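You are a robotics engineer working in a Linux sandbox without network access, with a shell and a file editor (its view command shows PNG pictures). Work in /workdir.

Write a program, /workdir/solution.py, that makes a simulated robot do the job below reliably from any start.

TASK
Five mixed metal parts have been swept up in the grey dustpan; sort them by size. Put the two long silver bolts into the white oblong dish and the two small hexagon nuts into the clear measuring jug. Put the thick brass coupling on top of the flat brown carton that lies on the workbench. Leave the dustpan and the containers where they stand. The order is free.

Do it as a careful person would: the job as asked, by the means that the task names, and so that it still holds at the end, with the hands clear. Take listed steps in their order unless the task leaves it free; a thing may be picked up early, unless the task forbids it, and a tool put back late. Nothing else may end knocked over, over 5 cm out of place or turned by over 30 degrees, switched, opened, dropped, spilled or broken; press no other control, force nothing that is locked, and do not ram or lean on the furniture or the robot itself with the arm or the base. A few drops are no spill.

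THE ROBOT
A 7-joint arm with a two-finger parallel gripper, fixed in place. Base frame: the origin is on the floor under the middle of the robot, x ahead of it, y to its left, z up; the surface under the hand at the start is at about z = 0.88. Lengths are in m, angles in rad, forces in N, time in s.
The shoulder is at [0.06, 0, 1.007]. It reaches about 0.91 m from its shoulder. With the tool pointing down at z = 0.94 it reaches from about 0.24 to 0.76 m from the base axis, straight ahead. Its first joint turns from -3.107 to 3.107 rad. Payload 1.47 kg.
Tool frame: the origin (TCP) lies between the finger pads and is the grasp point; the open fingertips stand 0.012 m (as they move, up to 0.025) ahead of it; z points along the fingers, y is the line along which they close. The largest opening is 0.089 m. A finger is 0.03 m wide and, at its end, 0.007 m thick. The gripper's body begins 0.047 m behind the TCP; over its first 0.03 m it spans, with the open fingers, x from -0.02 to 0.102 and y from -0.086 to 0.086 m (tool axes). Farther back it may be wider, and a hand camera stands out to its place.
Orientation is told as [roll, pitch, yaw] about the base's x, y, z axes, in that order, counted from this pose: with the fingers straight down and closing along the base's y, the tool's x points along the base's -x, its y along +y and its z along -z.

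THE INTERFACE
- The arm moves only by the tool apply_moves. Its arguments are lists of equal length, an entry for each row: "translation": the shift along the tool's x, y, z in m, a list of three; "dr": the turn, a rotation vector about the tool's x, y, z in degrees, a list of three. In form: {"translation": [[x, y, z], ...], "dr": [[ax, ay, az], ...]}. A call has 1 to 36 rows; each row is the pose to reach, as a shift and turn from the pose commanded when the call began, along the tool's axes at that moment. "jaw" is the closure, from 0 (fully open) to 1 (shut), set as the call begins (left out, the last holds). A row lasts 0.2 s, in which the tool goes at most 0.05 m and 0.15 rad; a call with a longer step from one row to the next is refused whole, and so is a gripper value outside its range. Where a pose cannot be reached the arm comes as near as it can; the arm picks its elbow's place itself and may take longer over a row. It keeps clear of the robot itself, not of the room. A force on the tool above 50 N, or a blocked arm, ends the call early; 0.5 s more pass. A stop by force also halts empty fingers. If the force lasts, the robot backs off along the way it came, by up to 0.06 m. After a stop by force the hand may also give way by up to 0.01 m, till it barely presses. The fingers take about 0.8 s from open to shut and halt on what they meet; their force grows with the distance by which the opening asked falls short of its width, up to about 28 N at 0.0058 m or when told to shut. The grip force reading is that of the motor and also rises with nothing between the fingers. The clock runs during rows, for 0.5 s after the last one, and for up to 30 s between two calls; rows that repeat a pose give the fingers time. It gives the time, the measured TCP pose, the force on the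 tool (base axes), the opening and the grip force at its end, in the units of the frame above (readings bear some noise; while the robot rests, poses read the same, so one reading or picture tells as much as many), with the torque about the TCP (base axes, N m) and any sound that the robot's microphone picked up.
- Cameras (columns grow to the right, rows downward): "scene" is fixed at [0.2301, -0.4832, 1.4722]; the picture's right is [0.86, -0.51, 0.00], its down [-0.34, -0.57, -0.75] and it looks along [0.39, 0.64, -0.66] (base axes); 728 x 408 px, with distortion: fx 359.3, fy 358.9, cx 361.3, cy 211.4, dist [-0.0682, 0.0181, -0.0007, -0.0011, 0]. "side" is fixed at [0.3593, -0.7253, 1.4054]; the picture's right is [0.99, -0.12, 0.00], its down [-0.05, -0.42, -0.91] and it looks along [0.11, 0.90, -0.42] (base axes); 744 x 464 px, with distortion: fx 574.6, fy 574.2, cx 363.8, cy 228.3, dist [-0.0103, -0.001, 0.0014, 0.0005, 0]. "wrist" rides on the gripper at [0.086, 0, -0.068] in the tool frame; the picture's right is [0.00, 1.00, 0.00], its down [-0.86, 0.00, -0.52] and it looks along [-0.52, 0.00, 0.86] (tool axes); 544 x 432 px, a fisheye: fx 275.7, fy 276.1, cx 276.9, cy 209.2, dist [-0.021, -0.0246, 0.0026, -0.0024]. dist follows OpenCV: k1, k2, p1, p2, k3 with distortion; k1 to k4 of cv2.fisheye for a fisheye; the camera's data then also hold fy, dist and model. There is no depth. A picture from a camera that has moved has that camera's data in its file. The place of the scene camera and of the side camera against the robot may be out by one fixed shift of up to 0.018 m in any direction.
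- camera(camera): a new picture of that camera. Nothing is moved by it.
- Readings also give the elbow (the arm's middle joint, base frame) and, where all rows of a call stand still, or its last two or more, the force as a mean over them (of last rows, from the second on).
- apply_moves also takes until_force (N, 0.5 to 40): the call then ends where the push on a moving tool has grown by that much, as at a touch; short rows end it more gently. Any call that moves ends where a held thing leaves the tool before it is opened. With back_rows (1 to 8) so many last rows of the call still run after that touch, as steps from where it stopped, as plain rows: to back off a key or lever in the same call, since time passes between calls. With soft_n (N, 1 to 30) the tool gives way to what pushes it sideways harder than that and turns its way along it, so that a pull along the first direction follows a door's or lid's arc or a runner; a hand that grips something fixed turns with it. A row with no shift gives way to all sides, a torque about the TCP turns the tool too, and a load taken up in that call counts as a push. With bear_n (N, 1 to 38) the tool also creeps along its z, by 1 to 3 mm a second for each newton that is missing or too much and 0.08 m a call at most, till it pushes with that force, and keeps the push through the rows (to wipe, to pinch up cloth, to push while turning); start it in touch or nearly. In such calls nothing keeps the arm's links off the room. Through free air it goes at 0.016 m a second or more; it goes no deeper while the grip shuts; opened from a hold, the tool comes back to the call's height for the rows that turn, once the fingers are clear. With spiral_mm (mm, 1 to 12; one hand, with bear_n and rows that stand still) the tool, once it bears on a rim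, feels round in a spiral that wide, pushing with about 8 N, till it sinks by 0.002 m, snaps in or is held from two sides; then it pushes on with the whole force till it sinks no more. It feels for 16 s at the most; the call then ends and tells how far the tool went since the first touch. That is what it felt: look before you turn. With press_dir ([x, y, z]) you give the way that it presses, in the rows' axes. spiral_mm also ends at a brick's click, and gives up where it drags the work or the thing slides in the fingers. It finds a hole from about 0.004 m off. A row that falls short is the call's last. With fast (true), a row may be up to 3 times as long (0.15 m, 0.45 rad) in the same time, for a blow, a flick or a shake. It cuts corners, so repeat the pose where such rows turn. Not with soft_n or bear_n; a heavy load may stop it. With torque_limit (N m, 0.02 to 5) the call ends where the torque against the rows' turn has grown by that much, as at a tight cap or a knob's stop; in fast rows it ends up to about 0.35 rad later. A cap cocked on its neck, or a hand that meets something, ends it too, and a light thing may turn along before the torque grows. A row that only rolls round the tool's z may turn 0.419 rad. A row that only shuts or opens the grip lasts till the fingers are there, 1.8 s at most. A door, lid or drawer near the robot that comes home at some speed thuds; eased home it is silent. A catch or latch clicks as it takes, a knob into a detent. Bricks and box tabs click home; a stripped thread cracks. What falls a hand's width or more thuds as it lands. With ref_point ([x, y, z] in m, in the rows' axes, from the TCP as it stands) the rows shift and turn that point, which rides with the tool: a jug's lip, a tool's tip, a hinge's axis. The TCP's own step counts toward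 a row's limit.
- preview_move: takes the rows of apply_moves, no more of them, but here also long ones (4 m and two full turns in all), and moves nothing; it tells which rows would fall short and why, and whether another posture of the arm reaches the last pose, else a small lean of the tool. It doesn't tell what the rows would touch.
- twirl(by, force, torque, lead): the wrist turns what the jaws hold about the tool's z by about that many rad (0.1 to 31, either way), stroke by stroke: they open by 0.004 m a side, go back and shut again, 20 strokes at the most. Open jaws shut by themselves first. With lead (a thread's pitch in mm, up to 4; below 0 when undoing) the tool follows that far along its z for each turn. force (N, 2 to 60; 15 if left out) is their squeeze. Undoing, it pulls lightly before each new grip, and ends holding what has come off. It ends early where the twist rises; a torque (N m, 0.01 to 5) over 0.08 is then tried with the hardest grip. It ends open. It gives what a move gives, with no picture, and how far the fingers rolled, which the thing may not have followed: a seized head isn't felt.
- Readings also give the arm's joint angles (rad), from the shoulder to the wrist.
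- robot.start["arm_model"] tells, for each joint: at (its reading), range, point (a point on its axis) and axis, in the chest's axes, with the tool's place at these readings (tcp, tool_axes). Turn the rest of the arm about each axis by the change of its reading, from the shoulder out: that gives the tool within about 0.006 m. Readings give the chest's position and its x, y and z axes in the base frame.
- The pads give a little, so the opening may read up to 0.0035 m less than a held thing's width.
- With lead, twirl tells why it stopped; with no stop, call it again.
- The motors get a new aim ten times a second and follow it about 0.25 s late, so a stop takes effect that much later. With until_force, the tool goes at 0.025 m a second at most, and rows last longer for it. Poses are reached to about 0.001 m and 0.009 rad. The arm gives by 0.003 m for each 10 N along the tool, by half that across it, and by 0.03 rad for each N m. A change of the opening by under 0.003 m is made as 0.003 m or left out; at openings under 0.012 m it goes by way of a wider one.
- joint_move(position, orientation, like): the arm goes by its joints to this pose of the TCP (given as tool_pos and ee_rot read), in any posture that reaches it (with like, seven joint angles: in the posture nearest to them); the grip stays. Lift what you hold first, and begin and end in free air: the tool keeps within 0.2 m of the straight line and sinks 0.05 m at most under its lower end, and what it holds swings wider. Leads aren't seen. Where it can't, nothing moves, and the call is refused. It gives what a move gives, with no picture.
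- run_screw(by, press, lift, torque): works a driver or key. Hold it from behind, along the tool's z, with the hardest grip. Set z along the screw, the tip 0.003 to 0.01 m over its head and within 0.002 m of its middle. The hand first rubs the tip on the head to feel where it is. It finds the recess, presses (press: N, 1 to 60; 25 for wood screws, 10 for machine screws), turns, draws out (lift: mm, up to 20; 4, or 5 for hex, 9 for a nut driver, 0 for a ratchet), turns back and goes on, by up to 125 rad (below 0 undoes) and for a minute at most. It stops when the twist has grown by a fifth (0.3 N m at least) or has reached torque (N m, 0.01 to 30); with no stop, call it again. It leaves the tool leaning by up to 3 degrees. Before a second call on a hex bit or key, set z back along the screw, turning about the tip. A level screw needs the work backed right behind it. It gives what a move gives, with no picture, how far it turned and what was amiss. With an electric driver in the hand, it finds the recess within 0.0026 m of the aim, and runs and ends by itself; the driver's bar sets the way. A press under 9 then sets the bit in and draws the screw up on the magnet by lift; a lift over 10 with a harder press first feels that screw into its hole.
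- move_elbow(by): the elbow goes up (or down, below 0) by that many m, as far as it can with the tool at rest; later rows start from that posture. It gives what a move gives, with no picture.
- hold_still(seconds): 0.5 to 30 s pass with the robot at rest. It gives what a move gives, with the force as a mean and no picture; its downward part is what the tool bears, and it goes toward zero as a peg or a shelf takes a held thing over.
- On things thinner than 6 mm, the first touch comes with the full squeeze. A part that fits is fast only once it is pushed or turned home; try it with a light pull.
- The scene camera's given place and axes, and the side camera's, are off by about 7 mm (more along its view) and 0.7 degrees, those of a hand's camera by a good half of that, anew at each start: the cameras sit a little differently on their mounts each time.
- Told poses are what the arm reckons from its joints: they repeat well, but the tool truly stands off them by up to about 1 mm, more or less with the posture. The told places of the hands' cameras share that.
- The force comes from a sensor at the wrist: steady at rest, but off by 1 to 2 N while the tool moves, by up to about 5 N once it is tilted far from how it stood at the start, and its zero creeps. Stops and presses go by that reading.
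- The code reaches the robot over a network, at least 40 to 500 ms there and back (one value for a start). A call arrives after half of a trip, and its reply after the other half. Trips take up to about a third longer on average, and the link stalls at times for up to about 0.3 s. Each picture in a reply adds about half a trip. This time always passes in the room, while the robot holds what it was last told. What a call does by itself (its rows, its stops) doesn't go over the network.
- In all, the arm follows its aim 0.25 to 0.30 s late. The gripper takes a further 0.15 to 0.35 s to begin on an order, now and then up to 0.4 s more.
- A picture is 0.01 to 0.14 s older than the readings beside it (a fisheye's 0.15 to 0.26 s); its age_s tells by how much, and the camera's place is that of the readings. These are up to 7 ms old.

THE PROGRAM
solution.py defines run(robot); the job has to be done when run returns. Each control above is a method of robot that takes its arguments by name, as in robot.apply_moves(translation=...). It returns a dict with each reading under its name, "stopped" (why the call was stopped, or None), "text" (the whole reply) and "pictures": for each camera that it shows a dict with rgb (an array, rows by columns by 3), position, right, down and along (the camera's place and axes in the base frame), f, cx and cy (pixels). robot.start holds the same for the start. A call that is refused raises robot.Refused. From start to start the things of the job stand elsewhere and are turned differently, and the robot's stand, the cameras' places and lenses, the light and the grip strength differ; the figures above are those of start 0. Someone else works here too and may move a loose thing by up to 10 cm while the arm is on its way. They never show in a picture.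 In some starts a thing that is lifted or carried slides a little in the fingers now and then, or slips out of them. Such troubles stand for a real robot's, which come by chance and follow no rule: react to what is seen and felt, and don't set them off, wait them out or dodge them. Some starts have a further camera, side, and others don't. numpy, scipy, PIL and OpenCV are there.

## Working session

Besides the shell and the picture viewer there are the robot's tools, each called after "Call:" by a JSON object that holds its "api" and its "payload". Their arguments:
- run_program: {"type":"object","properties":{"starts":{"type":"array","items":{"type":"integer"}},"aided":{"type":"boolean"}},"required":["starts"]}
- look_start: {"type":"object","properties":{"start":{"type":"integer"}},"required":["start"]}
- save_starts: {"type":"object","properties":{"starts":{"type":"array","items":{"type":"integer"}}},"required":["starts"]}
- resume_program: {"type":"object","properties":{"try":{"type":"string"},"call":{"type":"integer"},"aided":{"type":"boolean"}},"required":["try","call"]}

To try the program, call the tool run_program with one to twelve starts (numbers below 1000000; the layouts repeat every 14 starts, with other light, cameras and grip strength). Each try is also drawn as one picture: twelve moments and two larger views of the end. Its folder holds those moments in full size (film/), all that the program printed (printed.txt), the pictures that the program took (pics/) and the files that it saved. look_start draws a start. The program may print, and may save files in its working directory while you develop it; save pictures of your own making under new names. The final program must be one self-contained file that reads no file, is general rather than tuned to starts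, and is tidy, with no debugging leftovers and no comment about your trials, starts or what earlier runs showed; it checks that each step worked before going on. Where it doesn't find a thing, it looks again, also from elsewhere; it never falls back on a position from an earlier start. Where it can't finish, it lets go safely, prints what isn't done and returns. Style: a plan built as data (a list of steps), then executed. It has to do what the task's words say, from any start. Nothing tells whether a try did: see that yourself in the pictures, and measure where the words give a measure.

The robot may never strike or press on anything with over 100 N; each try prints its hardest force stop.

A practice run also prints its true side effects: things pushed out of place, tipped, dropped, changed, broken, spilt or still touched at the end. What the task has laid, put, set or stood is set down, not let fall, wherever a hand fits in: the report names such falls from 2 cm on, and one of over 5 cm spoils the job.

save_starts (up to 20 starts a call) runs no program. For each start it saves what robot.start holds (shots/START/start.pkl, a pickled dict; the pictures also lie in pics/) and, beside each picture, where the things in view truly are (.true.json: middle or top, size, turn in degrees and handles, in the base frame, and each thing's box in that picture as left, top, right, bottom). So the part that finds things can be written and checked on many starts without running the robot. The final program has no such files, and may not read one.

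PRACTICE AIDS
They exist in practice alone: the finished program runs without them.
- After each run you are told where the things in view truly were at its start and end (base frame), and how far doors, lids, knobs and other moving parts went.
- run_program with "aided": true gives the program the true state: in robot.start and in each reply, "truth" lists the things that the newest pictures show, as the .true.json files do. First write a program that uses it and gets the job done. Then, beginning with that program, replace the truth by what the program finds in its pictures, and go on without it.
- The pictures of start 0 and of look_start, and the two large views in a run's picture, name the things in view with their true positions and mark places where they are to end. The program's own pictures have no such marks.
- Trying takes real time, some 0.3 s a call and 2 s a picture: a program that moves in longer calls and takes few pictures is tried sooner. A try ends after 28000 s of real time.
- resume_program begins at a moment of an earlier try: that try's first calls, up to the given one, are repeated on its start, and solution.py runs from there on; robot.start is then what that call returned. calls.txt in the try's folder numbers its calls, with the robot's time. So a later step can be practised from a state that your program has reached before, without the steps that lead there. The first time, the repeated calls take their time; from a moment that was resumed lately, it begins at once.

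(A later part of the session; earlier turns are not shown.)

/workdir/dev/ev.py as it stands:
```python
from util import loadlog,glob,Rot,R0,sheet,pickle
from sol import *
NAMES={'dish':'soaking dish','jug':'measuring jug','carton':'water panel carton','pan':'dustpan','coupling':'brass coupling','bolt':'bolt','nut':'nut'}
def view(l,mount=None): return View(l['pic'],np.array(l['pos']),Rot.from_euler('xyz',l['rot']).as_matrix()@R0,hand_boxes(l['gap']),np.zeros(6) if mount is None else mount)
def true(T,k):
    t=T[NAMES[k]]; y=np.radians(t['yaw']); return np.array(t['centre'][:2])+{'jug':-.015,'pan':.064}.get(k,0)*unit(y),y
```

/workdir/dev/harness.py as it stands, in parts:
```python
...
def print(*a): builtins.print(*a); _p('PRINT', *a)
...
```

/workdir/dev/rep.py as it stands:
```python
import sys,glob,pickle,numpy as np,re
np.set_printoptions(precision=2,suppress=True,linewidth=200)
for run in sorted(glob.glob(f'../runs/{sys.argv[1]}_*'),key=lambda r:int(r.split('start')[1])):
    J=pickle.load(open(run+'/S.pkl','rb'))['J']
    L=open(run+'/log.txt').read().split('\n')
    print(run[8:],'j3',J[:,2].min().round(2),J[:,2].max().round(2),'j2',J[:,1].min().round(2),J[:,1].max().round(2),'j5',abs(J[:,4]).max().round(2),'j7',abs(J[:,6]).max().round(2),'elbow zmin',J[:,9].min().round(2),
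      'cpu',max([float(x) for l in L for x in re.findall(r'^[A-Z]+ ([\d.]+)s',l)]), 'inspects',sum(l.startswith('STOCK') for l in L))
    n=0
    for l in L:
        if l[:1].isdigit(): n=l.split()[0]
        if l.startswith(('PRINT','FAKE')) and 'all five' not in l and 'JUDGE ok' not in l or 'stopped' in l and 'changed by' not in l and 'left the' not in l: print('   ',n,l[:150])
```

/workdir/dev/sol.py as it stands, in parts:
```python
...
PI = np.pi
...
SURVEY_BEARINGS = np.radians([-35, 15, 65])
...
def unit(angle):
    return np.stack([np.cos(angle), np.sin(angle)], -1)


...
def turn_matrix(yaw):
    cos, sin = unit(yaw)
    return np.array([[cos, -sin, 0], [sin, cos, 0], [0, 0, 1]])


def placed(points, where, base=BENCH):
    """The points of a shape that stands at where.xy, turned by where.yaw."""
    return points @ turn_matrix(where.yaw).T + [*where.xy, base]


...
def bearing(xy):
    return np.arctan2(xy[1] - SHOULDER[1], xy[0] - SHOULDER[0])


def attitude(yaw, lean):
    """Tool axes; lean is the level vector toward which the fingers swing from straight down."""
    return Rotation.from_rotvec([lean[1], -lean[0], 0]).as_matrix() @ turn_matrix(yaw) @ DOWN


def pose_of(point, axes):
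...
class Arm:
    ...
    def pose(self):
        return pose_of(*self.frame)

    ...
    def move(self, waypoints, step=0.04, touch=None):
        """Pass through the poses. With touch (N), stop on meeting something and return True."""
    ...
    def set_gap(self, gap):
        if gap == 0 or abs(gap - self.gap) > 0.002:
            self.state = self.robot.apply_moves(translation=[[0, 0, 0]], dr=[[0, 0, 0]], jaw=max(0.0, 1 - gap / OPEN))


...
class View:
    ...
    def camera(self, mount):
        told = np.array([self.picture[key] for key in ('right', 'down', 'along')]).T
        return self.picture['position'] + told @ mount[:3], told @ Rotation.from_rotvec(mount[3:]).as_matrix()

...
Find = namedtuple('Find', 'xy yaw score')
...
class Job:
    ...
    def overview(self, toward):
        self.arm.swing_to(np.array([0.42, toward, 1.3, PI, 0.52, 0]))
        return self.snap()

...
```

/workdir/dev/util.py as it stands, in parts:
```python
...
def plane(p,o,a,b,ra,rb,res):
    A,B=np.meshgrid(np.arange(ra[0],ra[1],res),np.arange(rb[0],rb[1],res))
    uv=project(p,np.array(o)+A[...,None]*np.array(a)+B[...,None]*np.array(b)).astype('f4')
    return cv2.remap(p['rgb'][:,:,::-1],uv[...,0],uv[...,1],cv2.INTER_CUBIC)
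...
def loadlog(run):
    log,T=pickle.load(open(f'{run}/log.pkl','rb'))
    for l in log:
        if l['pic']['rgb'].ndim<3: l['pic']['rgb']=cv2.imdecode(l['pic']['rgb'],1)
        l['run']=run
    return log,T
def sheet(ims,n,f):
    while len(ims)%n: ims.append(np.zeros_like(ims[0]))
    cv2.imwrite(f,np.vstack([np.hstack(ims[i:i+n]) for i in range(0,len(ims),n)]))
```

```bash
cd /workdir/dev; python rep.py 011 | grep -v "FAKE\|slipped"
```

```text
011_start5 j3 -1.11 1.01 j2 -0.9 0.86 j5 0.53 j7 1.76 elbow zmin 1.17 cpu 12.7 inspects 41
    112 PRINT no coupling is to be found
    163 PRINT nut: the nut is no longer where it was
    350 PRINT no coupling is to be found
    357 PRINT NOT DONE: coupling to the carton
    357 PRINT WRONG brass coupling [0.579, 0.128, 0.91]
    357 PRINT JUDGE FAIL 4
011_start6 j3 -0.08 0.96 j2 -0.53 0.81 j5 0.46 j7 1.68 elbow zmin 1.17 cpu 11.3 inspects 7
011_start7 j3 -2.65 0.03 j2 -0.59 0.86 j5 0.75 j7 1.78 elbow zmin 1.18 cpu 6.8 inspects 5
    120 PRINT nut: the fingers did not close on the nut
011_start8 j3 -0.42 0.65 j2 -0.85 0.74 j5 0.31 j7 1.58 elbow zmin 1.19 cpu 5.8 inspects 7
    42 PRINT bolt: the fingers did not close on the bolt
011_start9 j3 -0.34 0.59 j2 -0.64 0.57 j5 0.27 j7 2.29 elbow zmin 1.23 cpu 6.6 inspects 11
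    56 PRINT coupling: the fingers met something beside the coupling
    152 PRINT nut: the fingers did not close on the nut
    195 PRINT nut: the fingers did not close on the nut
011_start10 j3 0.0 2.52 j2 -0.74 0.92 j5 0.8 j7 1.84 elbow zmin 1.16 cpu 7.5 inspects 3
011_start11 j3 -0.64 0.38 j2 -0.75 0.65 j5 0.38 j7 1.77 elbow zmin 1.21 cpu 14.2 inspects 5
011_start12 j3 -1.03 0.03 j2 -0.84 0.82 j5 0.61 j7 1.89 elbow zmin 1.18 cpu 6.9 inspects 7
    34 PRINT coupling: the fingers met something beside the coupling
    43 PRINT coupling: the hand finds no room around the coupling
011_start13 j3 -0.32 0.58 j2 -0.42 0.88 j5 0.69 j7 1.62 elbow zmin 1.15 cpu 11.9 inspects 5
```

```bash
cd /workdir/dev; sed 's/ J \[.*//' ../runs/011_start5/log.txt | awk '/^18 /,/^30 /' | grep -v "look_around\|adopt" | cut -c1-250; cat > crop.py <<'E'
from ev import *
from util import plane
import sys
# crop.py run name pics...
run='../runs/'+sys.argv[1]; log,_=loadlog(run); ims=[]
for n in map(int,sys.argv[3:]):
    l=log[n]
    for t in l['truth']:
        if t['name'].endswith(sys.argv[2]):
            im=plane(l['pic'],t['centre'],[1,0,0],[0,-1,0],(-.07,.07),(-.07,.07),.0005)[:280,:280].copy(); cv2.putText(im,f"{n} {t['centre']}",(1,12),0,.4,(0,255,255)); ims.append(im)
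sheet(ims,min(4,len(ims)),'a.png')
E
python crop.py 011_start5 coupling 4 6 7 8 9 10 11 12
```

```text
18 apply pick<execute 9 {'until_force': 3} [0.4917, 0.0667, 0.9095] [ 4.59 -0.    0.  ]  [-0.1, 0.2, 0.0] 0.0508 67.4
19 apply pick<execute 1 {'jaw': 1.0} [0.4918, 0.0667, 0.9098] [ 4.59 -0.    0.  ]  [-0.1, 0.0, 0.2] 0.0307 69.7
RELEASE 0.3s carton [0.5555 0.4679 0.9593] [3.96 0.18 0.  ] 0.0
20 apply travel<set_down<execute 29 {} [0.5313, 0.1466, 0.9794] [ 4.43  0.04 -0.  ] stopped in row 10: the held thing left the tool; the command [-0.5, -0.1, 0.2] 0.0 72.8
PRINT coupling: the part slipped from the fingers
  seen nut@pan[0.5   0.161] y0.00 s0.98 e1; nut@pan[0.539 0.072] y0.00 s0.97 e2; bolt@pan[0.579 0.123] y1.52 s0.80 e3; bolt@pan[0.459 0.121] y1.68 s0.79 e1; nutE@pan[0.504 0.112] y0.00 s0.87 e49; nutE@pan[0.527 0.118] y0.00 s0.85 e49
  seen nut@pan[0.5   0.161] y0.00 s0.97 e1; nut@pan[0.539 0.072] y0.00 s0.97 e2; bolt@pan[0.579 0.123] y1.60 s0.89 e3; nutE@pan[0.461 0.145] y0.00 s0.83 e43; nutE@pan[0.5   0.112] y0.00 s0.82 e48
  seen nut@pan[0.539 0.071] y0.00 s0.96 e1; nut@pan[0.5   0.161] y0.00 s0.86 e1; bolt@pan[0.579 0.119] y1.60 s0.86 e2; bolt@pan[0.458 0.126] y1.68 s0.84 e6; nutE@pan[0.497 0.138] y0.00 s0.88 e23
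STOCK 6.0s nut@pan[0.5   0.161] y0.00 s0.98 e1; nut@pan[0.539 0.071] y0.00 s0.97 e1; bolt@pan[0.579 0.121] y1.60 s0.89 e1; bolt@pan[0.459 0.123] y1.68 s0.84 e3; nutE@pan[0.502 0.112] y0.00 s0.87 e48
```

View /workdir/dev/a.png

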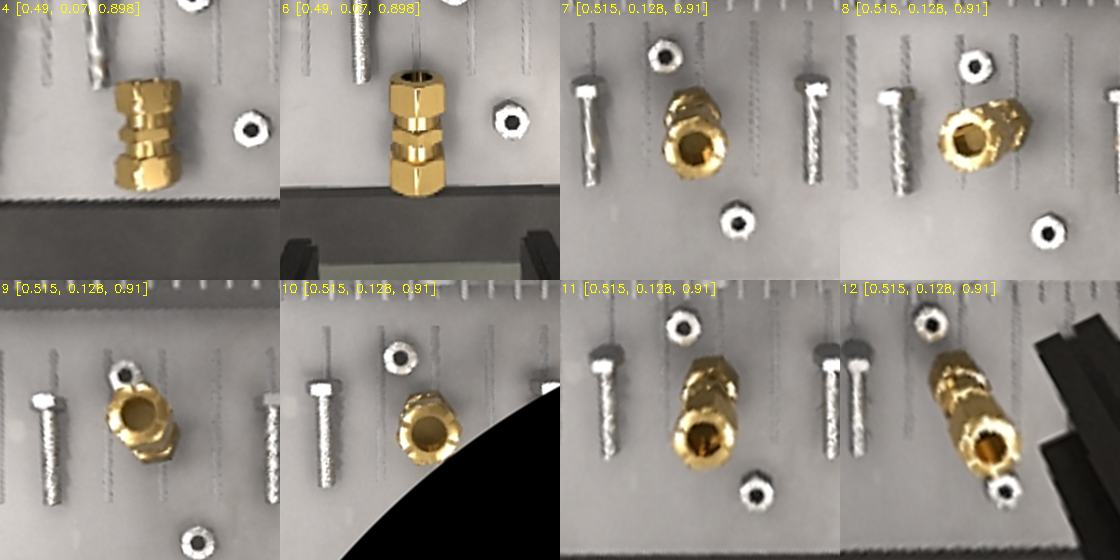

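```bash
cd /workdir/dev; show(){ sed 's/ J \[.*//' ../runs/$1/log.txt | awk "/^$2 /,/^$3 /" | grep -v "look_around\|adopt\|seen\|STOCK\|travel<\|aim<pick<ex" | cut -c1-200; }; show 011_start12 26 60; echo; show 011_start9 44 72; echo;  show 011_start9 144 152; show 011_start9 188 196; echo; show 011_start7 112 120; grep -h "held thing left" ../runs/*/log.txt | grep "^[0-9]* apply" | sed 's/ J \[.*//' | cut -c1-130
```

```text
GRASP 0.3s coupling@pan[0.4  0.09] y1.60 s0.90 e1 [0.4004 0.0913 0.9121] [4.48 0.06 0.24] 0.051
31 PIC 10 snap<aim<pick
GRASP 0.7s coupling@pan[0.4   0.089] y1.52 s0.90 e2 [0.4    0.0794 0.9091] [4.43 0.   0.  ] 0.051
33 apply pick<execute 16 {'until_force': 5} [0.4, 0.0791, 0.9339] [ 4.43 -0.    0.  ]  [0.1, 0.2, 0.3] 0.0507 91.1
34 apply pick<execute 9 {'until_force': 3} [0.4001, 0.0794, 0.9135] [ 4.43  0.   -0.01] stopped in row 9: the force on the tool changed by as much a [0.4, 0.4, 1.3] 0.0507 93.6
PRINT coupling: the fingers met something beside the coupling
GRASP 0.2s coupling@pan[0.4   0.091] y1.60 s0.89 e1 [0.4026 0.0958 0.9091] [4.47 0.   0.  ] 0.045
43 PIC 14 snap<aim<pick
PRINT coupling: the hand finds no room around the coupling
GRASP 0.2s coupling@pan[0.4   0.091] y1.60 s0.90 e1 [0.4029 0.0957 0.9091] [4.47 0.   0.  ] 0.045
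51 PIC 18 snap<aim<pick
GRASP 0.2s coupling@pan[0.401 0.089] y1.60 s0.89 e2 [0.4038 0.0987 0.9091] [4.46 0.   0.  ] 0.045
53 apply pick<execute 15 {'until_force': 5} [0.4034, 0.0987, 0.9344] [ 4.46  0.   -0.01]  [-0.1, 0.3, 0.1] 0.0448 144.9
54 apply pick<execute 9 {'until_force': 3} [0.4042, 0.0987, 0.9089] [ 4.46 -0.    0.  ]  [0.1, 0.3, 0.0] 0.0448 147.3
55 apply pick<execute 1 {'jaw': 1.0} [0.4042, 0.0987, 0.9091] [ 4.46 -0.    0.  ]  [0.0, 0.2, 0.1] 0.0311 149.0
RELEASE 0.4s carton [0.4593 0.4787 0.9541] [3.84 0.   0.  ] 0.0
57 PIC 19 snap<set_down<execute
RELEASE 0.0s carton [0.4526 0.483  0.9541] [3.81 0.   0.  ] 0.0
59 apply lower<set_down<execute 12 {'until_force': 4} [0.4529, 0.4828, 0.9844] [ 3.81 -0.    0.  ]  [0.0, 0.2, -0.9] 0.0311 160.5
60 apply lower<set_down<execute 29 {'until_force': 2.5} [0.4529, 0.483, 0.9548] [ 3.81 -0.    0.  ] stopped in row 23: the force on the tool changed by as much  [-0.1, 0.1, 0.7] 0.0311 165.7

FAKE SLIP
PRINT coupling: the part slipped from the fingers
GRASP 0.5s coupling@pan[0.445 0.007] y1.92 s0.90 e0 [0.4473 0.0092 0.9121] [ 1.9  -0.08  0.24] 0.045
53 PIC 17 snap<aim<pick
GRASP 0.5s coupling@pan[0.445 0.006] y2.00 s0.83 e1 [ 0.4517 -0.0016  0.9091] [2. 0. 0.] 0.045
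55 apply pick<execute 16 {'until_force': 5} [0.4516, -0.0018, 0.9339] [ 2. -0.  0.]  [0.5, -0.1, 0.0] 0.0445 148.8
56 apply pick<execute 9 {'until_force': 3} [0.4521, -0.002, 0.9243] [2.01 0.   0.  ] stopped in row 5: the force on the tool changed by as much a [0.2, -0.1, 0.3] 0.0445 150.5
PRINT coupling: the fingers met something beside the coupling
GRASP 0.6s coupling@pan[0.444 0.008] y1.92 s0.90 e1 [0.4427 0.0127 0.9091] [1.89 0.   0.  ] 0.051
65 PIC 21 snap<aim<pick
GRASP 0.7s coupling@pan[0.443 0.01 ] y2.00 s0.90 e3 [0.4458 0.0121 0.9121] [ 1.97 -0.1   0.23] 0.045
66 apply pick<execute 1 {'jaw': 0.49} [0.4423, 0.013, 1.0097] [ 1.89 -0.    0.  ]  [0.2, 0.0, 0.0] 0.0445 178.3
68 apply pick<execute 15 {'until_force': 5} [0.4474, 0.007, 0.9366] [ 1.98 -0.1   0.23]  [0.3, 0.0, -0.1] 0.0445 184.0
69 apply pick<execute 9 {'until_force': 3} [0.446, 0.0126, 0.912] [ 1.97 -0.1   0.23]  [0.4, 0.1, 0.0] 0.0445 186.5
70 apply pick<execute 1 {'jaw': 1.0} [0.4462, 0.0124, 0.9123] [ 1.97 -0.1   0.23]  [0.1, 0.0, 0.3] 0.0312 188.0
RELEASE 0.0s carton [0.4573 0.3227 0.9625] [2.46 0.   0.  ] 0.0
72 PIC 22 snap<set_down<execute

146 PIC 38 snap<aim<pick
GRASP 0.0s nut@pan[ 0.453 -0.147] y0.00 s1.00 e3 [ 0.4534 -0.1468  0.91  ] [3.24 0.   0.  ] 0.038
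148 apply pick<execute 15 {'until_force': 5} [0.4535, -0.147, 0.9354] [ 3.24 -0.   -0.  ]  [1.1, -0.2, 0.4] 0.038 389.7
149 apply pick<execute 9 {'until_force': 3} [0.4535, -0.1469, 0.9115] [3.24 0.   0.  ] stopped in row 9: the force on the tool changed by as much a [0.2, 0.0, 1.0] 0.038 392.5
150 apply pick<execute 1 {} [0.4534, -0.1472, 0.9149] [3.24 0.   0.  ]  [0.7, 0.1, 0.3] 0.038 393.4
151 apply pick<execute 1 {'jaw': 1.0} [0.4535, -0.1472, 0.9155] [3.24 0.   0.  ]  [0.8, -0.2, 1.5] 0.0 394.9
152 apply pick<execute 1 {'jaw': 0.57} [0.4533, -0.147, 0.9151] [3.24 0.   0.  ]  [0.7, 0.0, 0.3] 0.038 396.5
189 PIC 49 snap<aim<pick
GRASP 0.0s nut@None[ 0.395 -0.168] y0.00 s1.00 e1 [ 0.3949 -0.1676  0.9065] [3.08 0.   0.  ] 0.038
191 apply pick<execute 15 {'until_force': 5} [0.3947, -0.1675, 0.9318] [3.08 0.   0.  ]  [0.6, -0.1, 0.3] 0.038 500.1
192 apply pick<execute 9 {'until_force': 3} [0.3949, -0.168, 0.9084] [3.08 0.   0.  ] stopped in row 9: the force on the tool changed by as much a [0.6, 0.0, 0.5] 0.038 502.9
193 apply pick<execute 1 {} [0.3947, -0.1677, 0.9111] [3.08 0.   0.  ]  [0.5, 0.0, 0.2] 0.038 503.8
194 apply pick<execute 1 {'jaw': 1.0} [0.395, -0.168, 0.9122] [ 3.08  0.   -0.  ]  [0.3, -0.4, 2.3] 0.0 505.3
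195 apply pick<execute 1 {'jaw': 0.57} [0.3951, -0.1681, 0.9113] [ 3.08 -0.01 -0.  ]  [0.7, -0.1, 0.2] 0.038 506.9
PRINT nut: the fingers did not close on the nut

114 PIC 26 snap<aim<pick
GRASP 0.0s nut@pan[0.526 0.007] y0.00 s0.99 e4 [0.5258 0.0067 0.91  ] [3.65 0.   0.  ] 0.038
116 apply pick<execute 15 {'until_force': 5} [0.526, 0.0063, 0.9351] [3.65 0.01 0.  ]  [-0.4, 0.5, 0.5] 0.0379 306.6
117 apply pick<execute 9 {'until_force': 3} [0.5259, 0.0066, 0.912] [ 3.65 -0.   -0.  ] stopped in row 9: the force on the tool changed by as much a [-0.8, 0.2, 1.8] 0.0379 309.3
118 apply pick<execute 1 {} [0.526, 0.0065, 0.915] [ 3.65 -0.   -0.  ]  [-0.4, 0.3, 0.4] 0.0379 310.2
119 apply pick<execute 1 {'jaw': 1.0} [0.5263, 0.0067, 0.9166] [ 3.65  0.   -0.01]  [-0.5, 0.6, 3.5] 0.0 311.8
120 apply pick<execute 1 {'jaw': 0.57} [0.5258, 0.0074, 0.9156] [ 3.65 -0.    0.  ]  [-0.5, 0.5, 0.7] 0.0379 313.5
36 apply travel<set_down<execute 16 {} [0.496, 0.1195, 0.9948] [ 4.76  0.   -0.  ] stopped in row 8: the held thing left the tool;
111 apply travel<set_down<execute 26 {} [0.4036, 0.0642, 0.9801] [ 3.21  0.   -0.  ] stopped in row 5: the held thing left the too
50 apply travel<set_down<execute 20 {} [0.5087, 0.05, 0.9897] [ 2.57 -0.   -0.  ] stopped in row 9: the held thing left the tool; 
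20 apply travel<set_down<execute 29 {} [0.5313, 0.1466, 0.9794] [ 4.43  0.04 -0.  ] stopped in row 10: the held thing left the too
176 apply travel<set_down<execute 32 {} [0.5003, 0.1608, 0.9801] [ 4.36 -0.   -0.  ] stopped in row 4: the held thing left the too
21 apply travel<set_down<execute 29 {} [0.1298, 0.528, 0.9892] [ 4.11  0.06 -0.  ] stopped in row 18: the held thing left the tool
51 apply travel<set_down<execute 24 {} [0.2507, 0.4393, 0.98] [ 4.38  0.01 -0.  ] stopped in row 5: the held thing left the tool; 
72 apply travel<set_down<execute 5 {} [0.4433, -0.0491, 0.9806] [1.79 0.   0.  ] stopped in row 5: the held thing left the tool; t
118 apply travel<set_down<execute 35 {} [0.4551, -0.2244, 0.9796] [2.09 0.03 0.  ] stopped in row 20: the held thing left the tool
137 apply travel<set_down<execute 24 {} [0.4624, -0.1498, 0.9804] [ 3.05 -0.   -0.  ] stopped in row 10: the held thing left the t
180 apply travel<set_down<execute 19 {} [0.4606, -0.1863, 0.9886] [2.91 0.   0.  ] stopped in row 7: the held thing left the tool;
```

```bash
cd /workdir/dev; cat > t12.py <<'E'
from ev import *
seen=set()
for run in sorted(glob.glob('../runs/0*')):
    try: log,_=loadlog(run)
    except Exception: continue
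    T={}
    for l in log:
        T.update({t['name']:t for t in l['truth'] or []})
        if 'dustpan' not in T: continue
        c,y=true(T,'pan')
        for t in l['truth']:
            if t['name']=='nut':
                p=(np.array(t['centre'][:2])-c)@turn_matrix(y)[:2,:2]
                if p[0]>.045 and p[0]<.125 and abs(p[1])<.12: seen.add((round(p[0],3),round(p[1],2),t['centre'][2],tuple(t['size'])))
for s in sorted(seen): print(s)
E
python t12.py; python - <<'E'
import sys; sys.path.insert(0,'/workdir/dev')
from util import *
log,_=loadlog('/workdir/runs/011_start9')
ims=[cv2.resize(log[n]['pic']['rgb'][:,:,::-1],None,fx=1.2,fy=1.2,interpolation=cv2.INTER_CUBIC) for n in (38,49)]
sheet(ims,2,'/workdir/dev/a.png')
E
```

```text
(np.float64(0.069), np.float64(0.02), 0.891, (0.019, 0.016, 0.008))
(np.float64(0.083), np.float64(0.06), 0.888, (0.019, 0.016, 0.008))
(np.float64(0.091), np.float64(0.04), 0.887, (0.019, 0.016, 0.008))
(np.float64(0.097), np.float64(0.06), 0.886, (0.019, 0.016, 0.008))
(np.float64(0.101), np.float64(0.03), 0.886, (0.019, 0.016, 0.008))
(np.float64(0.108), np.float64(0.03), 0.885, (0.019, 0.016, 0.008))
(np.float64(0.112), np.float64(-0.02), 0.885, (0.019, 0.016, 0.008))
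(np.float64(0.117), np.float64(-0.1), 0.884, (0.019, 0.016, 0.008))
(np.float64(0.119), np.float64(-0.02), 0.884, (0.019, 0.016, 0.008))
```

View /workdir/dev/a.png

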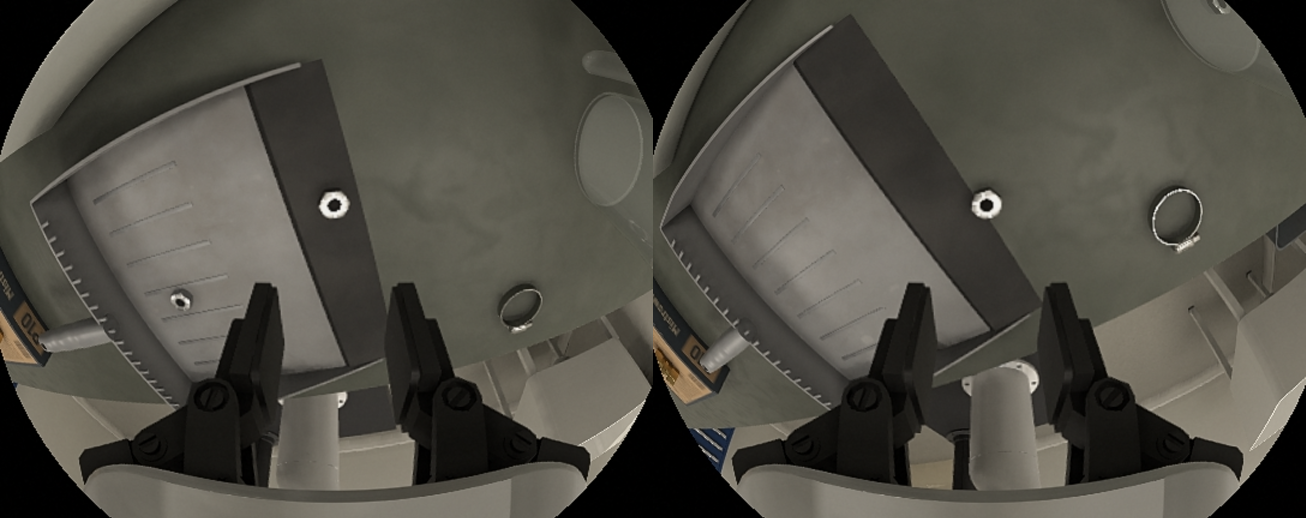

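```bash
cd /workdir/dev; show(){ sed 's/ J \[.*//' ../runs/$1/log.txt | awk "/^$2 /,/^$3 /" | grep "seen\|STOCK\|GRASP\|PRINT" | cut -c1-330; }; show 011_start12 27 44; show 011_start9 50 54;  python crop.py 011_start12 coupling 10 12 14; cp a.png b.png; python crop.py 011_start9 coupling 15 17 21; python -c "
import cv2,numpy as np
cv2.imwrite('a.png',np.vstack([cv2.imread('b.png'),cv2.imread('a.png')]))"
```

```text
  seen coupling@pan[0.401 0.089] y1.52 s0.88 e2; nut@pan[0.434 0.069] y0.00 s0.97 e1; nut@pan[0.404 0.138] y0.00 s0.97 e2; bolt@pan[0.355 0.119] y1.60 s0.86 e1; bolt@pan[0.473 0.119] y1.52 s0.85 e2
  seen coupling@pan[0.4   0.089] y1.52 s0.89 e2; nut@pan[0.434 0.069] y0.00 s0.98 e1; nut@pan[0.404 0.138] y0.00 s0.97 e2; bolt@pan[0.474 0.122] y1.60 s0.86 e3; bolt@pan[0.354 0.118] y1.68 s0.75 e2
  seen coupling@pan[0.401 0.092] y1.60 s0.90 e1; nut@pan[0.404 0.138] y0.00 s0.92 e2; nut@pan[0.434 0.069] y0.00 s0.89 e1; bolt@pan[0.355 0.121] y1.68 s0.90 e1; bolt@pan[0.473 0.118] y1.60 s0.84 e3
STOCK 4.8s coupling@pan[0.4  0.09] y1.60 s0.90 e1; nut@pan[0.434 0.069] y0.00 s0.98 e1; nut@pan[0.404 0.138] y0.00 s0.97 e2; bolt@pan[0.354 0.12 ] y1.68 s0.90 e1; bolt@pan[0.473 0.12 ] y1.60 s0.86 e2
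GRASP 0.3s coupling@pan[0.4  0.09] y1.60 s0.90 e1 [0.4004 0.0913 0.9121] [4.48 0.06 0.24] 0.051
  seen coupling@pan[0.4   0.089] y1.52 s0.90 e2; nut@pan[0.433 0.069] y0.00 s0.99 e2; nut@pan[0.403 0.138] y0.00 s0.97 e2; bolt@pan[0.353 0.122] y1.68 s0.86 e3; bolt@pan[0.399 0.12 ] y1.60 s0.68 e44
GRASP 0.7s coupling@pan[0.4   0.089] y1.52 s0.90 e2 [0.4    0.0794 0.9091] [4.43 0.   0.  ] 0.051
PRINT coupling: the fingers met something beside the coupling
  seen coupling@pan[0.4   0.088] y1.52 s0.89 e3; nut@pan[0.434 0.069] y0.00 s0.97 e1; nut@pan[0.403 0.138] y0.00 s0.96 e2; bolt@pan[0.354 0.12 ] y1.60 s0.87 e1; bolt@pan[0.473 0.12 ] y1.52 s0.87 e2
  seen coupling@pan[0.399 0.091] y1.60 s0.89 e2; nut@pan[0.434 0.069] y0.00 s0.98 e1; nut@pan[0.404 0.138] y0.00 s0.97 e2; bolt@pan[0.473 0.121] y1.68 s0.87 e2; bolt@pan[0.355 0.122] y1.76 s0.70 e2
  seen coupling@pan[0.4   0.092] y1.60 s0.89 e2; nut@pan[0.403 0.138] y0.00 s0.92 e2; nut@pan[0.434 0.069] y0.00 s0.87 e1; bolt@pan[0.354 0.121] y1.60 s0.91 e2; bolt@pan[0.474 0.117] y1.52 s0.86 e3
STOCK 5.3s coupling@pan[0.4   0.091] y1.60 s0.89 e1; nut@pan[0.434 0.069] y0.00 s0.98 e1; nut@pan[0.403 0.138] y0.00 s0.97 e2; bolt@pan[0.354 0.121] y1.60 s0.91 e2; bolt@pan[0.473 0.12 ] y1.68 s0.87 e2
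GRASP 0.2s coupling@pan[0.4   0.091] y1.60 s0.89 e1 [0.4026 0.0958 0.9091] [4.47 0.   0.  ] 0.045
  seen coupling@pan[0.399 0.088] y1.52 s0.89 e4; nut@pan[0.404 0.139] y0.00 s0.98 e2; nut@pan[0.434 0.071] y0.00 s0.98 e1; bolt@pan[0.354 0.12 ] y1.68 s0.86 e1; bolt@pan[0.419 0.08 ] y2.80 s0.66 e69
PRINT coupling: the hand finds no room around the coupling
  seen coupling@pan[0.445 0.007] y1.92 s0.90 e0; nut@pan[ 0.409 -0.009] y0.00 s0.98 e1; nut@pan[ 0.439 -0.081] y0.00 s0.91 e3; bolt@pan[ 0.48  -0.029] y1.52 s0.86 e0; bolt@pan[ 0.357 -0.029] y1.68 s0.79 e3
  seen coupling@pan[0.445 0.007] y1.92 s0.90 e0; nut@pan[ 0.41 -0.01] y0.00 s0.98 e1; nut@pan[ 0.44  -0.081] y0.00 s0.98 e2; bolt@pan[ 0.482 -0.026] y1.60 s0.84 e3; bolt@pan[ 0.359 -0.032] y1.68 s0.74 e4
  seen coupling@pan[0.445 0.009] y2.00 s0.88 e2; nut@pan[ 0.44  -0.081] y0.00 s0.97 e2; nut@pan[ 0.409 -0.01 ] y0.00 s0.97 e2; bolt@pan[ 0.358 -0.029] y1.60 s0.90 e2; bolt@pan[ 0.482 -0.026] y1.52 s0.82 e3
STOCK 6.5s coupling@pan[0.445 0.007] y1.92 s0.90 e0; nut@pan[ 0.409 -0.01 ] y0.00 s0.98 e1; nut@pan[ 0.439 -0.081] y0.00 s0.98 e2; bolt@pan[ 0.358 -0.03 ] y1.60 s0.90 e3; bolt@pan[ 0.481 -0.027] y1.52 s0.86 e2
GRASP 0.5s coupling@pan[0.445 0.007] y1.92 s0.90 e0 [0.4473 0.0092 0.9121] [ 1.9  -0.08  0.24] 0.045
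  seen coupling@pan[0.445 0.006] y2.00 s0.83 e1; nut@pan[ 0.409 -0.01 ] y0.00 s0.96 e1; bolt@pan[ 0.481 -0.035] y1.60 s0.92 e6; bolt@pan[0.424 0.006] y1.04 s0.68 e66
GRASP 0.5s coupling@pan[0.445 0.006] y2.00 s0.83 e1 [ 0.4517 -0.0016  0.9091] [2. 0. 0.] 0.045
```

View /workdir/dev/a.png

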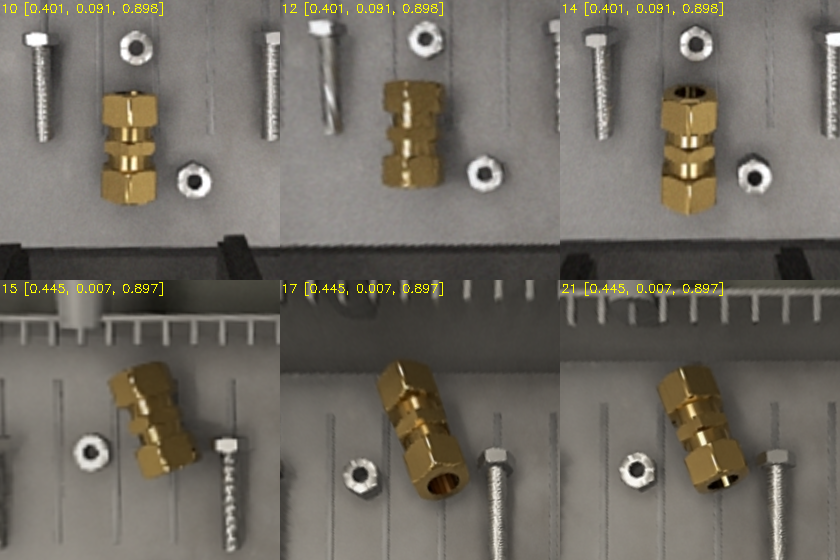

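```bash
cd /workdir/dev; cat sol.py > ../solution.py; cat >> ../solution.py <<'E'

def run(robot):
    job = Job(robot); arm = job.arm
    T = {}
    for b in SURVEY_BEARINGS[1:2]:
        job.overview(b); T.update({t['name']: t for t in robot.camera(camera='wrist')['truth']})
    t = T['dustpan']; y = np.radians(t['yaw']); w = Find(np.array(t['centre'][:2]) + .064 * unit(y), y, 1)
    arm.set_gap(0)
    for x, yy, turn in [(-.1,.07,0), (-.094,.07,0), (-.09,.07,0), (-.094,.076,0), (-.084,.07,0), (-.078,.07,0), (-.07,.07,0), (-.086,.07,1),(-.082,.07,1),(-.076,.07,1), (-.02,.098,0),(-.02,.094,0)]:
        yaw = y + PI/2*(1-turn)
        if np.cos(yaw-bearing(w.xy))>0: yaw+=PI
        p = placed(np.array([x, yy, .0]), w); A = attitude(yaw, (0, 0))
        arm.move([pose_of(p + [0, 0, .1], A)])
        hit = arm.move([pose_of(p + [0, 0, .031], A)], .002, touch=1.5)
        print(x, yy, turn, hit, 'tip z', round(arm.pose[Z] - .025 - .88, 4), arm.state['contact_force'])
        arm.move([pose_of(p + [0, 0, .1], A)])
E
```

```text
(no output)
```

Call:
{"api": "run_program", "payload": {"starts": [1], "aided": true}}

```text
start 1: the program ran to its end; ended at 141 s after 40 calls; force stops 0; side effects: none; picture: runs/012_start1/film.png
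truly, at the start (base frame, m): bolt middle [0.48, 0.031, 0.892], turned -90.0 degrees; soaking dish middle [0.753, -0.074, 0.922], turned -70.0 degrees; bolt middle [0.36, 0.031, 0.892], turned -90.0 degrees; nut middle [0.44, -0.019, 0.888], turned -90.0 degrees; measuring jug middle [0.486, -0.256, 0.952], turned -7.0 degrees; nut middle [0.41, 0.051, 0.888], turned -90.0 degrees; brass coupling middle [0.39, -0.019, 0.898], turned -90.0 degrees; water panel carton middle [0.551, 0.441, 0.905], turned 0.0 degrees; tuck tongue middle [0.385, 0.441, 0.927], turned to -0.0 degrees (shut 0.0, open 95.0); carton flap middle [0.377, 0.441, 0.904], turned to -0.0 degrees (shut 0.0, open 170.0); dustpan middle [0.42, 0.069, 0.912], turned -90.0 degrees
truly, at the end (base frame, m): bolt middle [0.48, 0.032, 0.892], turned -90.0 degrees; soaking dish middle [0.753, -0.074, 0.922], turned -70.0 degrees; bolt middle [0.36, 0.031, 0.892], turned -90.0 degrees; nut middle [0.44, -0.018, 0.888], turned -90.0 degrees; measuring jug middle [0.486, -0.256, 0.952], turned -7.0 degrees; nut middle [0.41, 0.052, 0.888], turned -90.0 degrees; brass coupling middle [0.39, -0.018, 0.898], turned -90.0 degrees; water panel carton middle [0.551, 0.441, 0.905], turned 0.0 degrees; dustpan middle [0.42, 0.069, 0.912], turned -90.0 degrees; hose clip middle [0.32, -0.219, 0.886], turned -90.0 degrees; tuck tongue middle [0.385, 0.441, 0.927], turned to -0.0 degrees (shut 0.0, open 95.0); carton flap middle [0.377, 0.441, 0.904], turned to -0.0 degrees (shut 0.0, open 170.0)
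truly, parts that move: tuck tongue turns from 0 (shut) to 95 (open) degrees: -0 at the start, -0 to -0 on the way, -0 at the end; carton flap turns from 0 (shut) to 170 (open) degrees: -0 at the start, -0 to -0 on the way, -0 at the end
-0.1 0.07 0 True tip z 0.0452 [0.5, 0.2, 0.1]
-0.094 0.07 0 False tip z 0.0064 [0.2, 0.0, 0.6]
-0.09 0.07 0 False tip z 0.0056 [0.2, 0.2, -0.1]
-0.094 0.076 0 False tip z 0.0058 [0.3, 0.0, 0.4]
-0.084 0.07 0 False tip z 0.006 [0.6, -0.1, 0.6]
-0.078 0.07 0 False tip z 0.0059 [0.3, 0.0, 0.6]
-0.07 0.07 0 False tip z 0.0052 [0.2, -0.3, 0.2]
-0.086 0.07 1 False tip z 0.0053 [0.3, -0.2, 0.3]
-0.082 0.07 1 False tip z 0.0061 [0.4, -0.4, 0.5]
-0.076 0.07 1 False tip z 0.0062 [0.4, -0.6, 0.5]
-0.02 0.098 0 False tip z 0.0053 [0.4, -0.5, 0.7]
-0.02 0.094 0 False tip z 0.006 [0.1, -0.2, 0.7]
```

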